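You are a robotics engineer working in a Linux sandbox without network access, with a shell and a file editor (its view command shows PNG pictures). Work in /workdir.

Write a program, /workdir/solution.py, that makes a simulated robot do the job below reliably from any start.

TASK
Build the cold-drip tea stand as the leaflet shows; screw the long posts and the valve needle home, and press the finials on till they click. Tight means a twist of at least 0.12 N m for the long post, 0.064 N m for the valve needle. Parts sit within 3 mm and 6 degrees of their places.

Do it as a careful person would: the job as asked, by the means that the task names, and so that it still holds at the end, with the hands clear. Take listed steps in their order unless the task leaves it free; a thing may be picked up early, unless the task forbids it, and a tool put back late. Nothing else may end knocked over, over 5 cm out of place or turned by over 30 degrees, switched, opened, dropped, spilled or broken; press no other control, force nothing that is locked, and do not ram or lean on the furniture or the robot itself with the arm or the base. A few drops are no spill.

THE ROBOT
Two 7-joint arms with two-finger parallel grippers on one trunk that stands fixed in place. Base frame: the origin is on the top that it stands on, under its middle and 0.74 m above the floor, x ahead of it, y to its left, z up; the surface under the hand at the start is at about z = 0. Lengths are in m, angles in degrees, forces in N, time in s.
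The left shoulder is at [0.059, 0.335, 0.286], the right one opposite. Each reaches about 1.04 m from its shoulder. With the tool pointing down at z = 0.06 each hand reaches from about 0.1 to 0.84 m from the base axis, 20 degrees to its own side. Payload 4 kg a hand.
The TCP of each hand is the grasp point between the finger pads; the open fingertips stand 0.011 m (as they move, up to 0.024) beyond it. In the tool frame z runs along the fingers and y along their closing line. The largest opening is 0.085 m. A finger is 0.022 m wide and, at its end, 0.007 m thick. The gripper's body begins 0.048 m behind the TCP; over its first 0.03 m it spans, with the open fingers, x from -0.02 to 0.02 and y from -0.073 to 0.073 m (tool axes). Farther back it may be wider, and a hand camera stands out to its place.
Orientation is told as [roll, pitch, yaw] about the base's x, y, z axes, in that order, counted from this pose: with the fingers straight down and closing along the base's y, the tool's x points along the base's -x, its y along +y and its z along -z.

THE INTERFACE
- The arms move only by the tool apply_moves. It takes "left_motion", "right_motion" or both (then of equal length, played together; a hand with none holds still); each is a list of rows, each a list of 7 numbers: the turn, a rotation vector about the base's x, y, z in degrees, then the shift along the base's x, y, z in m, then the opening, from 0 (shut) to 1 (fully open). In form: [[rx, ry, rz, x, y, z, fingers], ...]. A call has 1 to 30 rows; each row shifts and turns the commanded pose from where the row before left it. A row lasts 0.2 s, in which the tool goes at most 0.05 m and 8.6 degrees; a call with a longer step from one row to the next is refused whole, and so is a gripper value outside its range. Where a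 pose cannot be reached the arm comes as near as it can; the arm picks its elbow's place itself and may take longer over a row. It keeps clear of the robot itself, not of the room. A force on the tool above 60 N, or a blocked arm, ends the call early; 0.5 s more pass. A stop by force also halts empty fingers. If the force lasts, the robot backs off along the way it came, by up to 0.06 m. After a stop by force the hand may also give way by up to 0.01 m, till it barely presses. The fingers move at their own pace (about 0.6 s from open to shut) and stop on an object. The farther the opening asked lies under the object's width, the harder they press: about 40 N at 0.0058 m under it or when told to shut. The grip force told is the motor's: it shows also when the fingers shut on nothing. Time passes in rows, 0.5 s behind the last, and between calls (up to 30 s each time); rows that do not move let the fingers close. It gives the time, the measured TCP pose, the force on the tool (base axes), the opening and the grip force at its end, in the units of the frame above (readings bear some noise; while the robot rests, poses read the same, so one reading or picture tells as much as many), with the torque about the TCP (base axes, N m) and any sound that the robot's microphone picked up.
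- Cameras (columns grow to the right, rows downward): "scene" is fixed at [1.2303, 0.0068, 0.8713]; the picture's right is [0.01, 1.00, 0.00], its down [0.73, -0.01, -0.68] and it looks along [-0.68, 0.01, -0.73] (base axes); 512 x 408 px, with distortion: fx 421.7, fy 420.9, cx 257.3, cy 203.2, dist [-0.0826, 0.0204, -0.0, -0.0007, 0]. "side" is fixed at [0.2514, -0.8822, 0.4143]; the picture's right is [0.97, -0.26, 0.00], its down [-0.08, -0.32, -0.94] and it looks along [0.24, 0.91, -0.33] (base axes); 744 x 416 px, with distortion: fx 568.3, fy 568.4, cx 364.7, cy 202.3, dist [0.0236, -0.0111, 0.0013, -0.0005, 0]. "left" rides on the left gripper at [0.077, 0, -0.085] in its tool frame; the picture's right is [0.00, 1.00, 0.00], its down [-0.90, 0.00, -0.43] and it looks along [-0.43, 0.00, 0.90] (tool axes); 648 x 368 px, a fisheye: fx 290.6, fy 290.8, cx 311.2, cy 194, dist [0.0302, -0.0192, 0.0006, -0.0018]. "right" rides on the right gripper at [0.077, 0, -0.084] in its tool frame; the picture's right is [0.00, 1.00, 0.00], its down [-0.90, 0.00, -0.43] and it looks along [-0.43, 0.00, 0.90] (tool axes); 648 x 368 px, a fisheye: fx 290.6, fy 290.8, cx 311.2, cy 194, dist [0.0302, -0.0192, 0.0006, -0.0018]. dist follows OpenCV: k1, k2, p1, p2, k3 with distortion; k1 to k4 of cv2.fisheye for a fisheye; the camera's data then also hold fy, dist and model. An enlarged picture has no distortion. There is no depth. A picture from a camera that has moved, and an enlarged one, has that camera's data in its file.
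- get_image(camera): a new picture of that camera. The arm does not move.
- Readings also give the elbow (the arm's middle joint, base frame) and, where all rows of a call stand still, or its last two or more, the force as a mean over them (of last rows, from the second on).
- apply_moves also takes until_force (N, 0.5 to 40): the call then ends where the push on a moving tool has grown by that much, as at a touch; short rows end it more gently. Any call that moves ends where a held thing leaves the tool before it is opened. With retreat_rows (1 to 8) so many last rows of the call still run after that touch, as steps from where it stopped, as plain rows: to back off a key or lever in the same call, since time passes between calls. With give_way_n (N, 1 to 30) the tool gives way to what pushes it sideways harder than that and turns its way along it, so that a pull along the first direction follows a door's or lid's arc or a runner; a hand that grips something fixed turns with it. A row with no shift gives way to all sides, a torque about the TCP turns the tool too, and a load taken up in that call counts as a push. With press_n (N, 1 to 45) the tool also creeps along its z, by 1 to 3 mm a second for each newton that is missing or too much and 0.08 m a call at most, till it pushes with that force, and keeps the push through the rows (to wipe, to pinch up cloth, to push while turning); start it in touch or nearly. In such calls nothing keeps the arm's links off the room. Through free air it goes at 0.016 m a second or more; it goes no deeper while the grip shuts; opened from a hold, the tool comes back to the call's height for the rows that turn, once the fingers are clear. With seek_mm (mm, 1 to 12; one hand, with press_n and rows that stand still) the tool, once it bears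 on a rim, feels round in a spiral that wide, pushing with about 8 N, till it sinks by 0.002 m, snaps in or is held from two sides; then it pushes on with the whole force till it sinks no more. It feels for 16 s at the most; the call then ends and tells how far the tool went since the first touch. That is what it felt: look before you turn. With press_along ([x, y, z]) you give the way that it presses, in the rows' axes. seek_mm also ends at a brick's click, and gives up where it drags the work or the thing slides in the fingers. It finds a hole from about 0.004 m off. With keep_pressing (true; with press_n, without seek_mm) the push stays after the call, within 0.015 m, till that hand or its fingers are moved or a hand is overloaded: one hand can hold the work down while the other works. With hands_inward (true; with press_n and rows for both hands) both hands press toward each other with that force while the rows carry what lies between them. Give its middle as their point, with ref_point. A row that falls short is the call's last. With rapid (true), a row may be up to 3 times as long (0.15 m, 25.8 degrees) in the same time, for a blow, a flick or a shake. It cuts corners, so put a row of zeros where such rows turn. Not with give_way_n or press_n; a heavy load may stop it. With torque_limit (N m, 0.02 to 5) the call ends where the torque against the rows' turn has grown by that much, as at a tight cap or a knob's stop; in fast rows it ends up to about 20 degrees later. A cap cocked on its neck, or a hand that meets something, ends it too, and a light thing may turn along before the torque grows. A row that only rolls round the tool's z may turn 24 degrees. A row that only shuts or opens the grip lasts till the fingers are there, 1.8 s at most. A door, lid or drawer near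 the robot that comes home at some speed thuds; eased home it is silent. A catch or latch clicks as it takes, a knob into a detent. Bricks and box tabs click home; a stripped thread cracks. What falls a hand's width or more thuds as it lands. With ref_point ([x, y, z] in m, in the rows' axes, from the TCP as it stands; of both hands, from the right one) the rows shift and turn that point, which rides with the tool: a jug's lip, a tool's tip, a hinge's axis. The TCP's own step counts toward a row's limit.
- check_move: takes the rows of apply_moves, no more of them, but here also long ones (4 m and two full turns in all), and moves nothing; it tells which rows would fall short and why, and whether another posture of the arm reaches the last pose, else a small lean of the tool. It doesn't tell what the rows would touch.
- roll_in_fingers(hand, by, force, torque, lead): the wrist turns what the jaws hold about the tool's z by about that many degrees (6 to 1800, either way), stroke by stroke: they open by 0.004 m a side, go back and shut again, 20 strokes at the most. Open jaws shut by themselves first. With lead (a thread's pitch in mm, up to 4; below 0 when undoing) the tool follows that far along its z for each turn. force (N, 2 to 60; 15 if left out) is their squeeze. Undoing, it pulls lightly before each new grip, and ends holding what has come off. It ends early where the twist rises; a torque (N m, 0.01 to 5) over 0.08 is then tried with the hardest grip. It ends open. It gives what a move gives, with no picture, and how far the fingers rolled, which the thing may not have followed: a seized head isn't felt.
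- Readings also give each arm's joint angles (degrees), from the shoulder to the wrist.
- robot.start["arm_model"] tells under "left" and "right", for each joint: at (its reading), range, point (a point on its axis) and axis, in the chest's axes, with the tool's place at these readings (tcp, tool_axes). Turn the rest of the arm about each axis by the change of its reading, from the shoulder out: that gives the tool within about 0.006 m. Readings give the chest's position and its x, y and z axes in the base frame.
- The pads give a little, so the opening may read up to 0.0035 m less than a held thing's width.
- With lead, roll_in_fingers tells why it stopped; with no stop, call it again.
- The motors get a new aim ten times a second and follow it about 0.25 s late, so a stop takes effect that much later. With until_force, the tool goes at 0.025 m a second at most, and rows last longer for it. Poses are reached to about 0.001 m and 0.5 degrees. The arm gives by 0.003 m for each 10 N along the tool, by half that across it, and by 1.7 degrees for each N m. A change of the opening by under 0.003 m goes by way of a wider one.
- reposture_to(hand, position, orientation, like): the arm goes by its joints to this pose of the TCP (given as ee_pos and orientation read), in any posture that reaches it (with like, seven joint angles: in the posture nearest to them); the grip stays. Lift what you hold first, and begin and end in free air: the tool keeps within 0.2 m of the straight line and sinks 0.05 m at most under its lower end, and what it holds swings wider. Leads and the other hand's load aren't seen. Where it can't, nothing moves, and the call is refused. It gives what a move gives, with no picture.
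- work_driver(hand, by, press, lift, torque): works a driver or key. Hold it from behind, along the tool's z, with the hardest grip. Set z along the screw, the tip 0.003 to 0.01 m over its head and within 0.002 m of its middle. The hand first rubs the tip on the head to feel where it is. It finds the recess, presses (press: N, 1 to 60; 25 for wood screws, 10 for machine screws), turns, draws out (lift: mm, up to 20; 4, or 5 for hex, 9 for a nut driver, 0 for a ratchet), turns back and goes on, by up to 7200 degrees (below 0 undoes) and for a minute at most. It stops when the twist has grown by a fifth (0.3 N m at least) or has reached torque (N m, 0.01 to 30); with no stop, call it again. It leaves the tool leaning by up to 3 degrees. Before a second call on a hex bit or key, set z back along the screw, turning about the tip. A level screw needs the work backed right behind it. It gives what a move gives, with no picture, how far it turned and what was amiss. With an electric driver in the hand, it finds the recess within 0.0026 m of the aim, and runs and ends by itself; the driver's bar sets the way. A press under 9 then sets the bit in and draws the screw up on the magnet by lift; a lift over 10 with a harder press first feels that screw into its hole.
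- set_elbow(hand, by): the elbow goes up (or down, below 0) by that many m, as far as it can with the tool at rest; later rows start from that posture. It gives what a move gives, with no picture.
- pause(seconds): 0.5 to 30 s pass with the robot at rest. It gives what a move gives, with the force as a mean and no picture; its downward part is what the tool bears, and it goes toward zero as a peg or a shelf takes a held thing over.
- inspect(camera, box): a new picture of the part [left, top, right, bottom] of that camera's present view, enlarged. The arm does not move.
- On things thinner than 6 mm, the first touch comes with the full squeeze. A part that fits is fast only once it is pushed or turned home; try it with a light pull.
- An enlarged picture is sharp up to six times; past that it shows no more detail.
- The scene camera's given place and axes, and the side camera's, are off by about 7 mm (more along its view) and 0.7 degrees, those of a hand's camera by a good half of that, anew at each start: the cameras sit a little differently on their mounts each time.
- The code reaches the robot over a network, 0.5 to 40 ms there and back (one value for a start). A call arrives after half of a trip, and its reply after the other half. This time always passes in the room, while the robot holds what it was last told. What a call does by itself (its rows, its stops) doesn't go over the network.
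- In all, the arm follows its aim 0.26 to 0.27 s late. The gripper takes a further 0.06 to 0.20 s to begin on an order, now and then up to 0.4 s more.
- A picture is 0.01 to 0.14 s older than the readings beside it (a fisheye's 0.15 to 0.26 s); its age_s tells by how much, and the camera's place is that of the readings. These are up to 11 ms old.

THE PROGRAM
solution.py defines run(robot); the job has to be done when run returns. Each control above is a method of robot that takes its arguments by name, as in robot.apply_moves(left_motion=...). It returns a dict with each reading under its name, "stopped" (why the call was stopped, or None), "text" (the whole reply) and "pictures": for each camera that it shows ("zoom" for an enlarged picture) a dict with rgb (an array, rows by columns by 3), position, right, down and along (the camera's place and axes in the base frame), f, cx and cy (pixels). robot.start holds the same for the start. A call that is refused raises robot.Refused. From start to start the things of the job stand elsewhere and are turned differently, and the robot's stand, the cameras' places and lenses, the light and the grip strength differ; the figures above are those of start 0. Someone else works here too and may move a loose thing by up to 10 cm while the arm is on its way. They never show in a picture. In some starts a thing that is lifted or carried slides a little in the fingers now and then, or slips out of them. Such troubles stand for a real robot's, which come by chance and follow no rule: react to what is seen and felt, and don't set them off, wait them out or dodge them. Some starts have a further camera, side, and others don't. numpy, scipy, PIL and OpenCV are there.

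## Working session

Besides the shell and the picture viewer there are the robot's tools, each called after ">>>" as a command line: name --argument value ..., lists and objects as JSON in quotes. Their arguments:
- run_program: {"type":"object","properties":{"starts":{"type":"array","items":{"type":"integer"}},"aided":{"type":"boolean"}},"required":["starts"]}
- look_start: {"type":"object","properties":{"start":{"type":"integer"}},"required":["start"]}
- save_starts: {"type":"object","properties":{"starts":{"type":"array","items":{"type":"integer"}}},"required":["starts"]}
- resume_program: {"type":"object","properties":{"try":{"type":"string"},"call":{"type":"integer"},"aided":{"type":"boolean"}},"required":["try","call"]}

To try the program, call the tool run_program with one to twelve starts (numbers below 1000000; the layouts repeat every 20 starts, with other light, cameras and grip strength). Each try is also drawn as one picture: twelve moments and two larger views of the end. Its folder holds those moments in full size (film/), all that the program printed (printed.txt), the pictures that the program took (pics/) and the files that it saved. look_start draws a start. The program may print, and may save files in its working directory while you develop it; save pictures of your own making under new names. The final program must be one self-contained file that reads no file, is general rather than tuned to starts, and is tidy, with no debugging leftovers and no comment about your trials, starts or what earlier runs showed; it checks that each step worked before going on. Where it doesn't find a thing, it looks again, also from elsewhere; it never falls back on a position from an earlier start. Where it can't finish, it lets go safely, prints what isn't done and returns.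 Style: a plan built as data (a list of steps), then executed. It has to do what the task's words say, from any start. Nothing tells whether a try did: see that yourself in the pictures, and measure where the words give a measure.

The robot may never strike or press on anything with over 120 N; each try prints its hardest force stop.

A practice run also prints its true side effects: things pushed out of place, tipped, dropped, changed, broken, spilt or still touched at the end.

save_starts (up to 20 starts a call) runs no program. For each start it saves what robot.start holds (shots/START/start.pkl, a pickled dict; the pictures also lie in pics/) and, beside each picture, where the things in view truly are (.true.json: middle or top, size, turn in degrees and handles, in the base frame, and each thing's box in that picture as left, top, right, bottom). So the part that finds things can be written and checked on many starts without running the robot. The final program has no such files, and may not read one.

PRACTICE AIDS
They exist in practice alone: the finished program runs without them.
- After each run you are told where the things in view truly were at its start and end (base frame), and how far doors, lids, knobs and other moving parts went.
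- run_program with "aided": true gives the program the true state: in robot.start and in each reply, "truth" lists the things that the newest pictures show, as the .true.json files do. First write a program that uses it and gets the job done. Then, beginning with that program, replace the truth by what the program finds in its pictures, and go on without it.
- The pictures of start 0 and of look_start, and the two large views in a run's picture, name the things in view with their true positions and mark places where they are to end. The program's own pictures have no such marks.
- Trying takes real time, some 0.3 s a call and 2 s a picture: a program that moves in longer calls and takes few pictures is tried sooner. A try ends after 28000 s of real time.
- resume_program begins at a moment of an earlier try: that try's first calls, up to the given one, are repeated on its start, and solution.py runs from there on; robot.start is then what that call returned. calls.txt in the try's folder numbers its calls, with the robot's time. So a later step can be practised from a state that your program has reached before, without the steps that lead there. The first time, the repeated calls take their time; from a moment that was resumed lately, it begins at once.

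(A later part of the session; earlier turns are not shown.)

```bash
cd /workdir && cat src/m0_head.py src/m1_shapes.py src/m2_parts.py src/m2b_hand.py
```

```text
"""Builds the cold-drip tea stand with two arms, guided by the hand cameras and by touch."""
import heapq
import itertools
from dataclasses import dataclass, field
from functools import cache, cached_property

import cv2
import numpy as np
from scipy.optimize import minimize
from scipy.spatial import ConvexHull
from scipy.spatial.transform import Rotation

MM = 0.001
UP = np.array([0.0, 0.0, 1.0])
HANDS = ("left", "right")


class Trouble(Exception):
    """Something went wrong that another attempt may mend."""


# ---------------------------------------------------------------- poses

def pose(rotation=None, position=(0, 0, 0)):
    """A 4 x 4 pose."""
    out = np.eye(4)
    if rotation is not None:
        out[:3, :3] = rotation
    out[:3, 3] = position
    return out


def shift(x=0.0, y=0.0, z=0.0):
    return pose(None, (x, y, z))


def turn(axis, degrees):
    """A turn about an axis, given as 'x', 'y', 'z' or as a vector."""
    axis = np.eye(3)["xyz".index(axis)] if isinstance(axis, str) else unit(axis)
    return pose(cv2.Rodrigues(axis * np.radians(degrees))[0])


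def inverse(p):
    return pose(p[:3, :3].T, -p[:3, :3].T @ p[:3, 3])


def apply(p, points):
    return np.asarray(points) @ p[:3, :3].T + p[:3, 3]


def unit(v):
    v = np.asarray(v, float)
    return v / (np.linalg.norm(v, axis=-1, keepdims=True) + 1e-12)


def moved(p, offset):
    """The pose shifted along the base's axes."""
    return pose(p[:3, :3], p[:3, 3] + offset)


def nudged(p, step):
    """The pose shifted by step[:3] and turned in place by step[3:] (base axes, radians)."""
    return pose(cv2.Rodrigues(np.array(step[3:], float))[0] @ p[:3, :3], p[:3, 3] + step[:3])


def turn_between(a, b):
    """The rotation vector (base axes, degrees) that takes the axes of a to those of b."""
    return Rotation.from_matrix(b[:3, :3] @ a[:3, :3].T).as_rotvec(degrees=True)


def angle(a, b):
    return float(np.degrees(np.arccos(np.clip(unit(a) @ unit(b), -1, 1))))


def distance(a, b):
    return float(np.linalg.norm(a[:3, 3] - b[:3, 3]))


def heading(p):
    """Where the pose's x axis points, in degrees about the vertical."""
    return float(np.degrees(np.arctan2(p[1, 0], p[0, 0])))


def standing(position, yaw=0.0):
    return moved(turn("z", yaw), position)


def glide(start, goal, step=0.04):
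    """Poses along the straight way from start to goal, one for each row."""
    spin = turn_between(start, goal)
    count = int(max(distance(start, goal) / step, np.linalg.norm(spin) / 8)) + 1
    return [nudged(start, np.r_[goal[:3, 3] - start[:3, 3], np.radians(spin)] * (k + 1) / count) for k in range(count)]


# ---------------------------------------------------------------- shapes

class Solid:
    """A profile of (radius, height) in mm, swept round an axis or, with core, round a rectangle.

    look names the colours that it shows; a solid with no look is a hole in the solids before it.
    """

    CELL = 0.25 * MM
    BORDER = 4 * MM

    def __init__(self, profile, look, at=(0, 0), core=(0, 0)):
        self.profile = np.array(profile, float) * MM
        self.at = np.array([*at, 0.0]) * MM
        self.core = np.array(core, float) * MM
        self.look, self.hole, self.glass = look, not look, "glass" in look
        self.origin = np.array([0.0, self.profile[:, 1].min() - self.BORDER])
        extent = self.profile.max(0) + self.BORDER - self.origin
        mask = np.zeros(np.ceil(extent[::-1] / self.CELL).astype(int), np.uint8)
        cv2.fillPoly(mask, [np.round((self.profile - self.origin) / self.CELL).astype(np.int32)], 1)
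        self.field = self.CELL * (cv2.distanceTransform(1 - mask, cv2.DIST_L2, 5)
                                  - cv2.distanceTransform(mask, cv2.DIST_L2, 5))

    def gap(self, points):
        """The signed distance of points from the surface."""
        p = points - self.at
        r = np.hypot(np.maximum(np.abs(p[..., 0]) - self.core[0], 0),
                     np.maximum(np.abs(p[..., 1]) - self.core[1], 0)) / self.CELL
        z = (p[..., 2] - self.origin[1]) / self.CELL
        col = np.minimum(r, self.field.shape[1] - 1)
        row = np.clip(z, 0, self.field.shape[0] - 1)
        near = self.field[(row + 0.5).astype(int), (col + 0.5).astype(int)]
        return near + self.CELL * np.hypot(r - col, z - row)

    def outline(self, radius):
        """Points on the swept-round line, with their outward directions."""
        if not self.core.any():
            count = int(np.clip(radius / MM * 2.5, 12, 64))
            a = np.arange(count) * 2 * np.pi / count
            return np.zeros((count, 3)), np.stack([np.cos(a), np.sin(a), 0 * a], 1)
        centres, outs = [], []
        for axis, side in itertools.product((0, 1), (-1, 1)):
            span = self.core[1 - axis] - 2 * MM
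            for along in np.linspace(-span, span, int(span / MM / 2.5) + 2):
                centres.append(np.insert([along, 0.0], axis, side * self.core[axis]))
                outs.append(np.eye(3)[axis] * side)
        return np.array(centres), np.array(outs)

    def edges(self):
        """Rows of point, direction and the normals of the two faces that meet there."""
        ends = np.roll(self.profile, -1, 0)
        normals = unit(ends - self.profile)[:, ::-1] * [1, -1]
        rows = []

        def lift(out, v):
            return out * v[0] + UP * v[1]

        for k, (corner, end) in enumerate(zip(self.profile, ends)):
            before, after = normals[k - 1], normals[k]
            if self.hole:
                if not corner[0]:
                    continue
                before, after = (np.array([0, 1.0 if corner[1] > MM else -1.0]), np.array([-1.0, 0]))
            if corner[0] > 0:
                centre, out = self.outline(corner[0])
                rows.append([centre + lift(out, corner), np.cross(UP, out),
                             lift(out, before), lift(out, after)])
            if self.hole or self.core.any() or min(corner[0], end[0]) == 0 or after[0] < 0.2:
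                continue
            a = np.arange(48) * np.pi / 24
            out, left, right = (np.stack([np.cos(a + d), np.sin(a + d), 0 * a], 1)
                                for d in (0, -np.pi / 48, np.pi / 48))
            count = int(np.ceil(np.linalg.norm(end - corner) / (2.5 * MM)))
            for s in (np.arange(count) + 0.5) / count:
                rows.append([lift(out, corner + s * (end - corner)), lift(out, unit(end - corner)),
                             lift(left, after), lift(right, after)])
        rows = np.concatenate([np.stack(row, 1) for row in rows])
        rows[:, 0] += self.at
        return rows


class Shape:
    """A part made of solids; its origin is the middle of its foot and its z points up."""

    def __init__(self, *solids):
        self.solids = solids
        self.take_edges([solid.edges() for solid in solids])

    def take_edges(self, rows):
        self.edges = np.concatenate(rows)
        self.point, self.tangent, self.normal_a, self.normal_b = self.edges.swapaxes(0, 1)
        self.crease = np.sum(self.normal_a * self.normal_b, 1) < 0.5
        self.height = self.point[:, 2].max()
        self.radius = np.hypot(*self.point[:, :2].T).max()
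        self.middle = UP * self.height / 2
        self.reach = np.linalg.norm(self.point - self.middle, axis=1).max()

    @cached_property
    def hull(self):
        """A few points over the part's outside."""
        return thinned(self.point, 6 * MM)

    @cached_property
    def swatches(self):
        """Points spread inside the part, by the look that they have."""
        draw = np.random.default_rng(0)
        found = {}
        for solid in self.solids:
            if not solid.hole:
                half = solid.core + solid.profile[:, 0].max()
                low, high = np.r_[-half, solid.profile[:, 1].min()], np.r_[half, solid.profile[:, 1].max()]
                points = solid.at + draw.uniform(low, high, (4000, 3))
                inside = points[np.maximum(solid.gap(points), self.gap(points)) < -1.2 * MM]
                count = 6 if found else 36
                found.setdefault(solid.look, []).extend(spread_out(inside, count))
        return {look: np.array(points) for look, points in found.items()}

    def gap(self, points, opaque=False):
        """The signed distance of points (in the part's frame) from the part."""
        out = np.full(points.shape[:-1], np.inf)
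        for solid in self.solids:
            if solid.hole:
                out = np.maximum(out, -solid.gap(points))
            elif not (opaque and solid.glass):
                out = np.minimum(out, solid.gap(points))
        return out

    def blocks(self, points, eye):
        """Which of the points (in the part's frame) the part hides from the eye."""
        ray = unit(eye - points)
        to_middle = self.middle - points
        along = np.sum(ray * to_middle, 1)
        half = np.sqrt(np.maximum(self.reach ** 2 - np.sum(to_middle ** 2, 1) + along ** 2, 0))
        depth = np.maximum(along - half, 0.8 * MM)
        hidden = np.zeros(len(points), bool)
        live = np.flatnonzero(depth < along + half)
        for _ in range(40):
            if not len(live):
                break
            gap = self.gap(points[live] + ray[live] * depth[live, None], opaque=True)
            hidden[live] = gap < -0.6 * MM
            depth[live] += np.maximum(gap, MM)
            live = live[~hidden[live] & (depth[live] < (along + half)[live])]
        return hidden

    def visible_edges(self, eye):
        """The indices of the edge points that show from the eye (in the part's frame)."""
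        ray = eye - self.point
        front_a = np.sum(ray * self.normal_a, 1) > 0
        front_b = np.sum(ray * self.normal_b, 1) > 0
        index = np.flatnonzero((front_a != front_b) | (front_a & self.crease))
        return index[~self.blocks(self.point[index], eye)]


class Assembly(Shape):
    """Shapes that are joined at fixed poses."""

    def __init__(self, members):
        self.members = [(shape, inverse(place)) for shape, place in members]
        self.take_edges([shape.edges @ place[:3, :3].T + np.outer([1, 0, 0, 0], place[:3, 3])
                         for shape, place in members])

    def gap(self, points, opaque=False):
        return np.min([shape.gap(apply(back, points), opaque) for shape, back in self.members], 0)


def thinned(points, spacing):
    """One of the points for each cube of that size."""
    return points[np.unique(np.round(points / spacing), axis=0, return_index=True)[1]]


def spread_out(points, count):
    """So many of the points, chosen far from one another."""
    chosen, gaps = [], np.linalg.norm(points - points[0], axis=1)
    for _ in range(count):
        chosen.append(points[gaps.argmax()])
        gaps = np.minimum(gaps, np.linalg.norm(points - chosen[-1], axis=1))
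    return np.array(chosen)


def rod(radius, low, high, bevel=0.0):
    """The profile of a cylinder whose upper rim may be bevelled."""
    rim = [(radius, high - bevel), (radius - bevel, high)] if bevel else [(radius, high)]
    return [(0, low), (radius, low), *rim, (0, high)]


def tube(inner, outer, low, high):
    return [(inner, low), (outer, low), (outer, high), (inner, high)]


WOOD, BRASS, HOLE = ("wood", "glossy wood"), ("brass",), ()
POST_X = 75

SHAPES = {
    "plinth": Shape(Solid([(0, 0), (0.5, 0), (2, 1.5), (2, 14.8), (0.8, 16), (0, 16)], WOOD, core=(98, 53)),
                    Solid(tube(31, 34, 16, 19), BRASS),
                    *(Solid(rod(3, 16, 27, 0.8), BRASS, at=(x, 0)) for x in (POST_X, -POST_X))),
    "shelf": Shape(Solid(rod(1, 0, 10), WOOD, core=(94, 28)), Solid(rod(23, 0, 10), HOLE),
                   *(Solid(rod(4.6, 0, 10), HOLE, at=(x, 0)) for x in (POST_X, -POST_X))),
    "long post": Shape(Solid(rod(11, 0, 100), (*WOOD, "shaded wood", "dark wood")),
                       Solid(rod(4, 100, 120, 1), BRASS)),
    "short post": Shape(Solid(rod(11, 0, 70), ("dark wood", "shaded wood")), Solid(rod(4, 70, 87, 1), BRASS)),
    "coaster": Shape(Solid(rod(29, 0, 12), ("wood",))),
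    "beaker": Shape(Solid([(0, 0), (27, 0), (27, 64), (24, 64), (24, 5), (0, 5)], ("white",))),
    "dripper": Shape(Solid([(0, 0), (21.7, 0), (21.7, 24), (27, 24), (27, 50), (23, 50), (18, 4), (0, 4)],
                           ("green",))),
    "strainer": Shape(Solid([(0, 0), (15.5, 0), (17.5, 2), (17.5, 36.5), (26, 36.5), (26, 44.7), (15.5, 44.7),
                             (15.5, 35.5), (0, 35.5)], ("white", "steel", "black", "leaves")),
                      Solid(rod(15.5, 31, 35.5), ("leaves",))),
    "spreader": Shape(Solid([(0, 0), (13.7, 0), (13.7, 6), (22, 6), (22, 9), (7, 9), (7, 23), (0, 23)], ("red",))),
    "finial": Shape(Solid([(0, 0), (11, 0), (11, 13), (9, 17), (5, 20), (0, 20)], BRASS)),
    "tank": Shape(Solid([(0, 0), (21, 0), (21, 9), (28, 9), (28, 75), (25, 75), (25, 12), (0, 12)], ("glass",)),
                  Solid(rod(11.7, 12, 26), BRASS)),
    "lid": Shape(Solid([(11, 0), (24, 0), (24, 6), (28, 6), (28, 15.5), (27, 16.5), (11, 16.5)],
                       ("black", "steel"))),
    "needle": Shape(Solid(rod(9, 70, 90, 2), ("orange",)), Solid(rod(3, 0, 70), BRASS)),
    "leaflet": Shape(Solid(rod(1, -8, 1), ("paper",), core=(212, 153))),
    "table": Shape(Solid(rod(2, -200, 0), ("table",), core=(1200, 1200))),
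    "pillar": Shape(Solid(rod(60, 0, 340), ("white",))),
    "mast": Shape(Solid(rod(60, 0, 700), ("steel",))),
    "joint": Shape(Solid([(0, -50), (35, -35), (50, 0), (35, 35), (0, 50)], ("white",))),
    "peg": Shape(Solid(rod(4, 0, 12), ("steel",))),
    "holder": Shape(Solid(rod(10, 0, 42), WOOD)),
}

# For each part, in mm: its width where it is gripped, the heights between which it has that width,
# and the height that the fingers must stay above as it is seated.
GRIPS = {
    "plinth": (68, 16, 19, 16.3),
    "shelf": (58, 0, 10, -3),
    "long post": (22, 0, 100, 30),
    "short post": (22, 0, 70, 20),
    "coaster": (58, 0, 12, 4),
    "beaker": (54, 0, 64, 10),
    "dripper": (54, 24, 50, 27),
    "strainer": (52, 36.5, 44.7, 37.5),
    "spreader": (14, 9, 23, 10.5),
    "finial": (22, 0, 13, 1.5),
    "tank": (56, 9, 75, 20),
    "lid": (56, 6, 16, 7.5),
    "needle": (18, 70, 88, 69),
}


@dataclass(eq=False)
class Thing:
    """A shape at a pose; the hand keeps a margin away from it, and score tells how surely it was seen."""
    name: str
    pose: np.ndarray
    shape: Shape = None
    margin: float = 2.5 * MM
    score: float = 1.0
    studied: bool = False

    def __post_init__(self):
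        self.shape = self.shape or SHAPES[self.name]

    @property
    def middle(self):
        return apply(self.pose, self.shape.middle)

    @property
    def tilt(self):
        return angle(self.pose[:3, 2], UP)
# ---------------------------------------------------------------- the hand

DOWN = pose(np.diag([-1.0, 1.0, -1.0]))
WIDEST = 0.085
PAD_HALF_WIDTH = 0.011
PALM = 0.043


def fingertip(width):
    """How far the fingertips stand beyond the TCP at this opening."""
    return np.sqrt(0.05715 ** 2 - (width / 2 - 0.005) ** 2) - 0.0321


def finger_ends(width):
    """The corners of the fingers' ends in the tool's frame."""
    return np.array([(x, side * (width / 2 + y), fingertip(width)) for x in (-PAD_HALF_WIDTH, PAD_HALF_WIDTH)
                     for y in (0, 7 * MM) for side in (-1, 1)])


def hand_blocks(width):
    """Convex blocks (corner lists, tool frame) that make up the hand: two fingers first, then the rest."""
    y, tip, shut = width / 2 / MM, fingertip(width) / MM, 1 - width / WIDEST

    def prism(low, high, outline, side=1):
        return np.array([(x, side * b, c) for x in (low, high) for b, c in outline]) * MM

    def box(low, high, half, top, bottom):
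        return prism(low, high, [(-half, top), (half, top), (half, bottom), (-half, bottom)])

    finger = [(y, tip), (y + 7, tip), (y + 14, tip - 30), (y, tip - 38)]
    knuckle = [(y, tip - 38), (y + 14, tip - 30), (y + 32, tip - 47), (y + 32, tip - 56), (y + 2, tip - 50)]
    link = [(y + 2, tip - 46), (y + 32, tip - 52), (70 - 7 * shut, -90 + 24 * shut), (30, -92), (8, -76)]
    wrist = [(39 * np.cos(a), 39 * np.sin(a), z) for a in np.arange(12) * np.pi / 6 for z in (-85, -200)]
    return [*(prism(-half, half, outline, side) for half, outline in ((11, finger), (14, knuckle), (19.5, link))
              for side in (-1, 1)),
            box(-22, 22, 20, -50, -90), box(-37, 37, 38, -70, -100), np.array(wrist) * MM,
            box(35, 90, 22, -83, -125), box(35, 82, 46, -122, -158), box(-59, -30, 16, -68, -112)]


@cache
def hand_cloud(millimetres):
    """Balls (x, y, z, radius) over the hand's surface at this opening."""
    balls = []
    for k, block in enumerate(hand_blocks(millimetres * MM)):
        spacing, radius = (4 * MM, 0.0) if k < 2 else (9 * MM, 2 * MM) if k < 7 else (16 * MM, 5 * MM)
        shares = np.array([(i, j, 16 - i - j) for i in range(17) for j in range(17 - i)]) / 16
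        faces = (shares @ block[ConvexHull(block).simplices]).reshape(-1, 3)
        points = thinned(np.concatenate([block, faces]), spacing)
        balls.append(np.c_[points, np.full(len(points), radius)])
    return np.concatenate(balls)


def tool_cloud(width, shape=None, held=None):
    """Balls over the hand and over a part that it holds at the pose held (in the tool's frame)."""
    hand = hand_cloud(round(width / MM))
    if shape is None:
        return hand
    points = apply(held, shape.hull)
    return np.concatenate([hand, np.c_[points, np.zeros(len(points))]])
```

```bash
cd /workdir && cat src/m3_vision.py src/m4_find.py
```

```text
# ---------------------------------------------------------------- pictures

# Mean and spread of log(red / green), log(blue / green) and log brightness, all relative to the mat.
COLOURS = {
    "mat": ((0.0, 0.0, -0.1), (0.02, 0.035, 0.3)),
    "table": ((0.19, -0.32, 0.2), (0.02, 0.03, 0.25)),
    "floor": ((0.24, -0.55, -0.4), (0.03, 0.06, 0.25)),
    "white": ((0.13, -0.18, 0.15), (0.025, 0.04, 0.3)),
    "paper": ((0.17, -0.225, 0.33), (0.015, 0.02, 0.2)),
    "black": ((0.13, -0.15, -1.0), (0.03, 0.04, 0.45)),
    "steel": ((0.08, -0.14, -0.55), (0.06, 0.1, 0.25)),
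    "glass": ((0.05, -0.14, -0.05), (0.03, 0.05, 0.2)),
    "wood": ((0.36, -0.52, 0.15), (0.04, 0.07, 0.25)),
    "glossy wood": ((0.26, -0.31, 0.42), (0.04, 0.08, 0.15)),
    "shaded wood": ((0.35, -0.37, -0.4), (0.07, 0.13, 0.2)),
    "dark wood": ((0.3, -0.22, -0.9), (0.08, 0.1, 0.3)),
    "brass": ((0.36, -1.05, -0.45), (0.07, 0.22, 0.45)),
    "green": ((-0.33, -0.53, -0.7), (0.12, 0.1, 0.45)),
    "leaves": ((-0.06, -0.5, -0.5), (0.07, 0.1, 0.3)),
    "red": ((1.05, -0.24, -0.3), (0.28, 0.07, 0.4)),
    "orange": ((0.75, -0.95, 0.0), (0.15, 0.22, 0.3)),
}


def log_colour(rgb):
    log = np.log(rgb + 8.0)
    return np.stack([log[..., 0] - log[..., 1], log[..., 2] - log[..., 1], log.mean(-1)], -1)


def mat_colour(views):
    """The colour of the mat, which is the large blue area in the views."""
    seen = np.concatenate([log_colour(v.image[::4, ::4])[v.clear[::4, ::4] > 0] for v in views])
    seen = seen[seen[:, 2] > np.median(seen[:, 2]) - 0.5]
    blueness = seen[:, 1] - seen[:, 0]
    return np.median(seen[blueness > np.percentile(blueness, 96) - 0.08], 0)


@dataclass
class Camera:
    """What is learnt about a hand's camera: how it sits on its mount, and how it sees the mat."""
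    mount: np.ndarray = field(default_factory=lambda: np.eye(4))
    mat_colour: np.ndarray = None


def camera_pose(picture):
    axes = np.stack([picture[k] for k in ("right", "down", "along")], 1)
    return pose(Rotation.from_matrix(axes).as_matrix(), picture["position"])


class View:
    """An enlarged picture from a hand's camera, taken with the tool at this pose and opening."""

    def __init__(self, picture, camera, tool, width):
        self.camera, self.tool = camera, tool
        self.focal, self.centre = picture["f"], np.array([picture["cx"], picture["cy"]])
        self.given = camera_pose(picture)
        self.image = cv2.GaussianBlur(picture["rgb"].astype(np.float32), (0, 0), 0.8)
        self.size = np.array(self.image.shape[1::-1])
        self.width = width
        self.mask_hand()

    @property
    def pose(self):
        return self.given @ self.camera.mount

    @property
    def eye(self):
        return self.pose[:3, 3]

    def mask_hand(self):
        """Marks the pixels that show the room, rather than the picture's border or the hand."""
        self.clear = np.zeros(self.image.shape[:2], np.uint8)
        self.clear[3:-3, 3:-3] = 1
        for block in hand_blocks(self.width)[:7]:
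            hull = cv2.convexHull(np.round(self.project(apply(self.tool, block))).astype(np.int32))
            cv2.fillConvexPoly(self.clear, hull, 0)
            cv2.polylines(self.clear, [hull], True, 0, int(self.focal / 50))

    def project(self, points, camera=None):
        """Where points of the base frame lie in the picture."""
        p = apply(inverse(self.pose if camera is None else camera), points)
        return p[..., :2] / np.maximum(p[..., 2:], 0.01) * self.focal + self.centre

    def read(self, image, uv):
        """The image's values at the pixels nearest to uv."""
        at = np.clip(uv + 0.5, 0, self.size - 1).astype(int)
        return image[at[..., 1], at[..., 0]]

    @cached_property
    def colours(self):
        """For each of the COLOURS, how likely each pixel shows it (0 to 255)."""
        seen = log_colour(cv2.pyrDown(self.image)) - self.camera.mat_colour.astype(np.float32)
        odds = {name: np.exp(-0.5 * np.sum(((seen - np.float32(mean)) / np.float32(spread)) ** 2, -1))
                / np.sqrt(np.prod(spread), dtype=np.float32) for name, (mean, spread) in COLOURS.items()}
        total = sum(odds.values()) + 0.2
        return {name: cv2.pyrUp((255 * value / total).astype(np.uint8), dstsize=tuple(self.size))
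                for name, value in odds.items()}

    def likeness(self, colours):
        return sum(self.colours[name].astype(np.float32) for name in colours) / 255

    def shows(self, uv):
        return self.read(self.clear, uv) > 0

    def sample(self, uv):
        uv = uv.astype(np.float32)
        return cv2.remap(self.image, uv[..., 0], uv[..., 1], cv2.INTER_LINEAR, borderMode=cv2.BORDER_REPLICATE)


@dataclass
class Matches:
    """Edge points of a shape (in its own frame) and the picture's edges found for them."""
    view: View
    index: np.ndarray
    point: np.ndarray
    target: np.ndarray
    across: np.ndarray
    strength: np.ndarray
    metres: np.ndarray

    def errors(self, place, camera=None):
        uv = self.view.project(apply(place, self.point), camera)
        return np.sum((uv - self.target) * self.across, 1) * self.metres


def edge_points(view, shape, place, screens=()):
    """The shape's edge points that the view shows: index, pixel, direction across, metres a pixel."""
    index = shape.visible_edges(apply(inverse(place), view.eye))
    points = apply(place, shape.point[index])
    uv = view.project(points)
    along = view.project(points + shape.tangent[index] @ place[:3, :3].T * 1e-4) - uv
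    metres = (points - view.eye) @ view.pose[:3, 2] / view.focal
    keep = view.shows(uv) & (metres > 0) & (np.linalg.norm(along, axis=1) * metres > 0.25e-4)
    for other, other_place in screens:
        back = inverse(other_place)
        keep[keep] = ~other.blocks(apply(back, points[keep]), apply(back, view.eye))
    return index[keep], uv[keep], unit(along[keep])[:, ::-1] * [1, -1], metres[keep]


def match_edges(view, shape, place, spread, screens=()):
    """Looks across each edge of the shape, about spread metres far, for an edge in the picture."""
    index, uv, across, metres = edge_points(view, shape, place, screens)
    if not len(index):
        return Matches(view, index, shape.point[index], uv, across, metres, metres)
    sigma = max(spread / np.median(metres), 1.0)
    step = max(0.5, sigma / 12)
    offsets = np.arange(-int(2.5 * sigma / step) - 3, int(2.5 * sigma / step) + 4) * step
    line = uv[:, None] + across[:, None] * offsets[:, None]
    aside = (across[:, ::-1] * [1, -1])[:, None] * 1.5
    colours = sum(view.sample(line + k * aside) for k in (-1, 0, 1)) / 3
    slope = np.linalg.norm(colours[:, 2:] - colours[:, :-2], axis=2) / (2 * step)
    slope /= 40 + colours[:, 1:-1].mean(2)
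    peak = (slope[:, 1:-1] > slope[:, :-2]) & (slope[:, 1:-1] >= slope[:, 2:])
    merit = peak * np.minimum(slope[:, 1:-1], 0.15) * np.exp(-0.5 * (offsets[2:-2] / sigma) ** 2)
    best, row = merit.argmax(1) + 1, np.arange(len(index))
    a, b, c = slope[row, best - 1], slope[row, best], slope[row, best + 1]
    offset = offsets[best + 1] + step * np.clip(0.5 * (a - c) / (a - 2 * b + c - 1e-9), -0.5, 0.5)
    strength = np.clip((b - 0.01) / 0.04, 0, 1) * (merit.max(1) > 0)
    return Matches(view, index, shape.point[index], uv + across * offset[:, None], across, strength, metres)


def best_shift(shape, views, place, axes, reach, screens=(), steps=8):
    """The pose shifted along two axes, by up to reach, to where the pictures have most of the shape's edges."""
    span = np.linspace(-reach, reach, 2 * steps + 1)
    shifts = (span[:, None, None] * axes[0] + span[:, None] * axes[1]).reshape(-1, 3)
    merit = np.zeros(len(shifts))
    for view in views:
        index, _, across, metres = (a[::2] for a in edge_points(view, shape, place, screens))
        if len(index):
            uv = view.project(apply(place, shape.point[index])[:, None] + shifts)
            half = max(0.6 * reach / steps / np.median(metres), 1.0) * across[:, None]
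            a, b = view.sample(uv + half), view.sample(uv - half)
            contrast = np.linalg.norm(a - b, axis=2) / (40 + (a + b).mean(2) / 2)
            merit += np.mean(np.minimum(contrast, 0.3) * view.shows(uv), 0)
    return moved(place, shifts[np.argmax(merit * (1 - 0.05 * np.linalg.norm(shifts, axis=1) / reach))])


def robust_step(errors, strength, count, spread, prior=None):
    """One Gauss-Newton step; errors(step) and prior(step) give residuals, the latter in sigmas."""
    probes = np.eye(count) * 1e-5
    now = errors(np.zeros(count))
    slopes = np.stack([errors(p) - now for p in probes], 1) / 1e-5
    weight = strength / (1 + (now / (0.6 * spread)) ** 2) ** 2 / (2 * spread) ** 2
    normal, pull = slopes.T @ (slopes * weight[:, None]), slopes.T @ (weight * now)
    if prior:
        off = prior(np.zeros(count))
        bend = np.stack([prior(p) - off for p in probes], 1) / 1e-5
        normal, pull = normal + bend.T @ bend, pull + bend.T @ off
    return -np.linalg.solve(normal + np.eye(count) * 1e2, pull)


def fit_pose(shape, views, start, sigma, frame=None, spreads=(3, 2, 1.5, 1, 0.6, 0.4), screens=(), slack=0.6 * MM):
    """Lays the shape on the pictures' edges; returns its pose and the share of its edges that were found.

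    sigma tells how far it may shift (mm) and turn (degrees) from start, along the axes of frame.
    """
    frame = pose(None, apply(start, shape.middle)) if frame is None else frame
    scale = np.maximum(sigma, 1e-3) * np.repeat([MM, np.pi / 180], 3)
    local, state = inverse(frame) @ start, np.zeros(6)

    def placed(step):
        return frame @ nudged(np.eye(4), state + step) @ local

    for spread in spreads:
        matches = [match_edges(view, shape, placed(0), spread * MM, screens) for view in views]
        strength = np.concatenate([m.strength for m in matches])
        if len(strength) < 8:
            return start, 0.0

        def errors(step):
            return np.concatenate([m.errors(placed(step)) for m in matches])

        for _ in range(2):
            state = state + robust_step(errors, strength, 6, spread * MM, lambda step: (state + step) / scale)
    limit = np.concatenate([np.maximum(slack, 0.9 * m.metres) for m in matches])
    return placed(0), float(np.mean(np.minimum(2 * strength, 1) * (np.abs(errors(0)) < limit)))


def calibrate(camera, views, place):
    """Finds the camera's seat on its mount from views of the plinth; returns the plinth's pose and the fit."""
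    scale = np.array([5 * MM] * 3 + [np.radians(0.5)] * 3)
    seat = np.zeros(6)

    def changed(step):
        return nudged(place, [step[6], step[7], 0, 0, 0, step[8]]), nudged(np.eye(4), seat + step[:6])

    for spread in (6, 5, 4, 3, 2, 1.5, 1, 0.7, 0.5, 0.4, 0.3):
        camera.mount = changed(np.zeros(9))[1]
        matches = [match_edges(view, SHAPES["plinth"], place, spread * MM) for view in views]
        strength = np.concatenate([m.strength for m in matches])

        def errors(step):
            plinth, mount = changed(step)
            return np.concatenate([m.errors(plinth, m.view.given @ mount) for m in matches])

        for _ in range(2):
            step = robust_step(errors, strength, 9, spread * MM, lambda step: (seat + step[:6]) / scale)
            place, seat = changed(step)[0], seat + step[:6]
    camera.mount = changed(np.zeros(9))[1]
    for view in views:
        view.mask_hand()
    return place, float(np.mean(np.minimum(2 * strength, 1) * (np.abs(errors(np.zeros(9))) < 0.6 * MM)))
# ---------------------------------------------------------------- finding things

MAT_TOP = 0.010
PILLARS = np.array([[0.06, 0.33], [0.06, -0.33], [0.0, 0.0]])
WORK_AREA = np.array([[0.0, -0.55], [1.02, 0.62]])


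def cells(low, high, step):
    """A grid of (x, y) points."""
    return np.stack(np.meshgrid(*(np.arange(a, b, step) for a, b in zip(low, high)), indexing="ij"), -1)


def at_height(xy, z):
    return np.concatenate([xy, np.broadcast_to(z, xy.shape[:-1])[..., None]], -1)


def agreement(views, maps, points):
    """The mean of the views' maps where they show the points."""
    total = weight = 0.0
    for view, values in zip(views, maps):
        uv = view.project(points)
        shown = view.shows(uv)
        total, weight = total + shown * view.read(values, uv), weight + shown
    return total / (weight + 0.1)


def colour_fit(shape, views, place):
    """How far the views show the shape's colours where it would be."""
    return np.concatenate([agreement(views, [view.likeness(look) for view in views], apply(place, points))
                           for look, points in shape.swatches.items()]).mean()


class Table:
    """The table's top and the blue mat on it."""

    STEP = 0.002

    def __init__(self, views):
        grid = cells(*WORK_AREA, self.STEP)
        blue = agreement(views, [v.likeness(["mat"]) for v in views], at_height(grid, MAT_TOP))
        points = grid[self.largest_patch(blue > 0.5)]
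        yaw = cv2.minAreaRect(np.float32(points))[2]
        low, high = np.percentile(points @ turn("z", yaw)[:2, :2], [0.3, 99.7], axis=0)
        self.mat = turn("z", yaw) @ shift(*(low + high) / 2)
        self.half = (high - low) / 2 * 1.006
        top = agreement(views, [v.likeness(["mat", "table", "paper"]) for v in views], at_height(grid, 0.0))
        self.outline = cv2.convexHull(np.float32(grid[self.largest_patch(top > 0.6)]))
        self.bare = np.max([agreement([v], [v.likeness(["mat"])], at_height(grid, MAT_TOP)) for v in views], 0) > 0.4
        self.bare &= blue > 0.2
        slab = Shape(Solid(rod(1, -20, MAT_TOP / MM), ("mat",), core=self.half / MM))
        self.things = [Thing("table", np.eye(4), margin=0.0), Thing("mat", self.mat, slab, margin=0.0)]

    @staticmethod
    def largest_patch(mask):
        solid = cv2.morphologyEx(np.uint8(mask), cv2.MORPH_OPEN, np.ones((7, 7), np.uint8))
        _, labels, stats, _ = cv2.connectedComponentsWithStats(cv2.dilate(solid, np.ones((15, 15), np.uint8)))
        return (labels == 1 + stats[1:, cv2.CC_STAT_AREA].argmax()) & (solid > 0)

    def inset(self, xy):
        """How far inside the mat's border the points lie."""
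        return np.min(self.half - np.abs((xy - self.mat[:2, 3]) @ self.mat[:2, :2]), -1)

    def height(self, xy):
        return MAT_TOP * (self.inset(xy) > 0)

    def is_bare(self, xy):
        """Which of the points are on the mat and were seen with nothing on them."""
        cell = np.clip(np.round((xy - WORK_AREA[0]) / self.STEP).astype(int), 0, np.array(self.bare.shape) - 1)
        return self.bare[cell[..., 0], cell[..., 1]]

    def outward(self, xy):
        """The way out over the mat's nearest border."""
        local = (xy - self.mat[:2, 3]) @ self.mat[:2, :2]
        side = np.argmin(self.half - np.abs(local))
        return self.mat[:3, side] * np.sign(local[side])

    def bears(self, xy):
        """Which of the points are places where a part could lie."""
        corners = self.outline[:, 0]
        inward = unit(np.roll(corners, -1, 0) - corners)[:, ::-1] * [-1, 1]
        on_top = np.all(xy @ inward.T - np.sum(corners * inward, 1) > -0.01, -1)
        return on_top & (np.linalg.norm(xy[..., None, :] - PILLARS, axis=-1).min(-1) > 0.06)


def find_leaflet(views):
    """The leaflet's leaning board, or None."""
    maps = [cv2.GaussianBlur(v.likeness(["paper"]) - v.likeness(["table", "mat", "floor"]), (0, 0), 3) for v in views]
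    half, line, ones = SHAPES["leaflet"].solids[0].core, np.linspace(-1, 1, 14), np.ones(14)
    border = np.concatenate([np.c_[line, ones], np.c_[line, -ones], np.c_[ones, line], np.c_[-ones, line]])
    lean = shift(z=0.002) @ turn("x", 60) @ shift(y=half[1])

    def contrast(feet, yaw, widths):
        """How much more like paper it is just inside the board's border than just outside."""
        rings = at_height(np.array([border * (half + side * w * MM) for w in widths for side in (-1, 1)]), 0.0)
        points = at_height(feet, 0.0)[:, None, None] + apply(turn("z", yaw) @ lean, rings)
        return agreement(views, maps, points).mean(2) @ np.resize([1, -1], len(rings)) / len(widths)

    spots, guesses = cells((0.05, -0.5), (0.9, 0.6), 0.015).reshape(-1, 2), []
    for yaw in range(0, 360, 5):
        behind = turn("z", yaw)[:2, 1]
        feet = spots[spots @ behind < 0.15]
        feet = feet[agreement(views, maps, at_height(feet + behind * 0.02, 0.035)) > 0]
        if len(feet):
            scores = contrast(feet, yaw, [18, 60])
            guesses.append((scores.max(), [*feet[scores.argmax()] * 100, yaw]))
    fits = [minimize(lambda s: -contrast(s[None, :2] / 100, s[2], [4, 12])[0], state, method="Nelder-Mead",
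                     options={"initial_simplex": np.vstack([state, state + np.eye(3)]), "xatol": 0.05})
            for _, state in sorted(guesses, key=lambda guess: -guess[0])[:6]]
    best = min(fits, key=lambda fit: fit.fun, default=None)
    if best is None or best.fun > -0.25:
        return None
    return Thing("leaflet", standing([*best.x[:2] / 100, 0], best.x[2]) @ lean, margin=6 * MM, score=-best.fun)


def lies(name):
    """The ways in which the part may lie: its axes, and how unusual that is."""
    if name in ("plinth", "shelf"):
        return [(turn("z", yaw), 0.0) for yaw in range(0, 180, 5)]
    if name == "coaster":
        return [(np.eye(4), 0.0)]
    odd = {"lid": (), "spreader": (30, 130), "strainer": (76,), "finial": (30, 90)}.get(name, (30, 60, 90))
    return [(np.eye(4), 0.0), (turn("x", 180), 0.05),
            *((turn("z", yaw) @ turn("y", tilt), 0.04 if tilt > 70 else 0.08)
              for tilt in odd for yaw in range(0, 360, 15))]


def settled(shape, place, floor):
    """The pose raised or lowered till the part's lowest point is at the height of floor."""
    return moved(place, UP * (floor - apply(place, shape.point)[:, 2].min()))


def tipped(shape, place, axis, degrees):
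    """The pose turned about the part's middle."""
    middle = apply(place, shape.middle)
    return shift(*middle) @ turn(axis, degrees) @ shift(*-middle) @ place


class Search:
    """Looks for parts in some views, over a region; what is found is not taken for another part again."""

    def __init__(self, views, table, low, high, step=0.004, screens=()):
        self.views, self.table, self.step, self.screens = views, table, step, list(screens)
        self.grid = cells(low, high, step)
        self.possible = table.bears(self.grid) * self.nearness(self.grid)
        self.claimed = [np.zeros(v.clear.shape, np.uint8) for v in views]
        self.taken = []
        self.layers = {}

    def nearness(self, xy):
        """Parts are less likely far from the mat."""
        return np.clip(1.4 + 4 * self.table.inset(xy), 0.4, 1)

    def claim(self, shape, place):
        """Leaves the pixels of a known thing out of further searches."""
        self.taken.append((shape, place))
        for view, mask in zip(self.views, self.claimed):
            for solid in shape.solids:
                if not solid.hole:
                    uv = view.project(apply(place, solid.edges()[:, 0]))
                    hull = cv2.convexHull(np.round(np.clip(uv, -5000, 5000)).astype(np.int32))
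                    cv2.fillConvexPoly(mask, hull, 1)
                    cv2.polylines(mask, [hull], True, 1, 3)

    def maps(self, look):
        return [v.likeness(look) * (1 - 0.7 * mask) for v, mask in zip(self.views, self.claimed)]

    def pixels(self, level):
        """For a layer of the grid, so many steps over the ground: each view's pixel and its share."""
        if level not in self.layers:
            points = at_height(self.grid, self.table.height(self.grid) + level * self.step)
            uvs = [view.project(points) for view in self.views]
            shown = np.array([view.shows(uv) for view, uv in zip(self.views, uvs)], np.float32)
            self.layers[level] = ([np.clip(uv + 0.5, 0, view.size - 1).astype(np.int16)
                                   for view, uv in zip(self.views, uvs)], np.float16(shown / (shown.sum(0) + 0.1)))
        return self.layers[level]

    def guesses(self, name, maps, count):
        """The poses in which the part's colours fit best."""
        shape, layers, found = SHAPES[name], {}, []
        pad = int(shape.reach / self.step) + 2
        rows, cols = self.grid.shape[:2]

        def layer(look, level):
            if (look, level) not in layers:
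                uvs, shares = self.pixels(level)
                layers[look, level] = np.pad(sum(cv2.remap(values, uv, None, cv2.INTER_NEAREST) * share
                                                 for values, uv, share in zip(maps[look], uvs, shares)), pad)
            return layers[look, level]

        for axes, unusual in lies(name):
            place = settled(shape, axes @ shift(*-shape.middle), 0.005 if name == "shelf" else 0.0)
            score, total = np.zeros((rows, cols), np.float32), 0
            for look, points in shape.swatches.items():
                for i, j, level in np.round(apply(place, points) / self.step).astype(int):
                    score += layer(look, level)[pad + i:pad + i + rows, pad + j:pad + j + cols]
                    total += 1
            score *= self.possible / total
            for _ in range(4):
                i, j = np.unravel_index(score.argmax(), score.shape)
                found.append((score[i, j] - unusual, self.grid[i, j], unusual, moved(place, [*self.grid[i, j], 0])))
                score[max(i - 6, 0):i + 7, max(j - 6, 0):j + 7] = 0
        found.sort(key=lambda guess: -guess[0])
        chosen = []
        for score, spot, unusual, place in found:
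            peers = [c for c in chosen if bool(c[1]) == bool(unusual)]
            twins = [c for c in peers if np.linalg.norm(c[0] - spot) < 0.025]
            alike = any(angle(c[2][:3, 2], place[:3, 2]) < 40 for c in twins)
            if score > max(0.12, 0.5 * found[0][0]) and len(peers) < (count if unusual else 3) and not alike:
                chosen.append((spot, unusual, place))
        return chosen

    def rests(self, name, spot, unusual, place):
        """The ways in which a guess may rest: its pose, the floor's height, whether it is level, how unusual."""
        shape, inset = SHAPES[name], self.table.inset(spot)
        level = abs(place[2, 2]) > 0.99 and name != "needle"
        floors = [MAT_TOP] if inset > shape.radius else [0.0] if inset < -shape.radius - 0.005 else [0.0, MAT_TOP]
        for floor in floors + ([2 * MAT_TOP] if name == "shelf" else []):
            yield place, floor, level, unusual
        if len(floors) == 2 and level:
            for tilt in (14, 27):
                yield tipped(shape, place, np.cross(UP, self.table.outward(spot)), tilt), 0.0, False, unusual + 0.05

    def refine(self, shape, place, floor, level, views, reach):
        """Fits the part to the edges in the views, as it rests on the floor."""
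        give = 0 if level else 8
        place = best_shift(shape, views, settled(shape, place, floor), np.eye(3), reach, self.screens)
        place, _ = fit_pose(shape, views, place, [3, 3, give / 6, give, give, 8],
                            spreads=(reach / MM / 4, 2, 1.5) if not level or shape.radius > 0.05 else (1.5,),
                            screens=self.screens)
        place = settled(shape, place, floor)
        fits = [fit_pose(shape, [view], place, [2, 2, give / 12, give / 3, give / 3, 2], spreads=(1.2, 0.8, 0.6),
                         screens=self.screens) for view in views]
        return fits[0][0], np.mean([quality for _, quality in fits])

    def find(self, name, count=6, reach=0.012):
        """The best pose for the part, and a score for it from 0 to 1."""
        shape = SHAPES[name]
        maps = {look: self.maps(look) for look in shape.swatches}
        best = (None, 0.0)
        for guess in self.guesses(name, maps, count):
            middle = apply(guess[2], shape.middle)
            views = sorted((v for v in self.views if np.mean(v.shows(v.project(apply(guess[2], shape.point)))) > 0.6),
                           key=lambda v: np.linalg.norm(v.eye - middle))[:3]
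            for place, floor, level, unusual in self.rests(name, *guess) if views else ():
                place, quality = self.refine(shape, place, floor, level, views, reach)
                colour = np.concatenate([agreement(self.views, maps[look], apply(place, points))
                                         for look, points in shape.swatches.items()]).mean()
                score = (np.sqrt(colour) * quality * (1 - unusual) * self.nearness(place[:2, 3])
                         * self.plausible(name, place, floor))
                if score > best[1]:
                    best = (place, score)
        return best

    def plausible(self, name, place, floor):
        """Less than 1 for a pose that is inside the mat or another thing, or that hangs in the air."""
        shape = SHAPES[name]
        inside, points = apply(place, np.concatenate(list(shape.swatches.values()))), apply(place, shape.point)
        clash = any(np.mean(other.gap(apply(inverse(at), inside)) < -MM) > 0.1 for other, at in self.taken)
        sunk = np.max(np.minimum(self.table.inset(points[:, :2]), MAT_TOP - points[:, 2])) > 0.005
        hangs = floor > 0 and self.table.inset(apply(place, shape.middle)[:2]) < -0.004
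        return 0.0 if clash else 0.7 if sunk or hangs else 1.0
```

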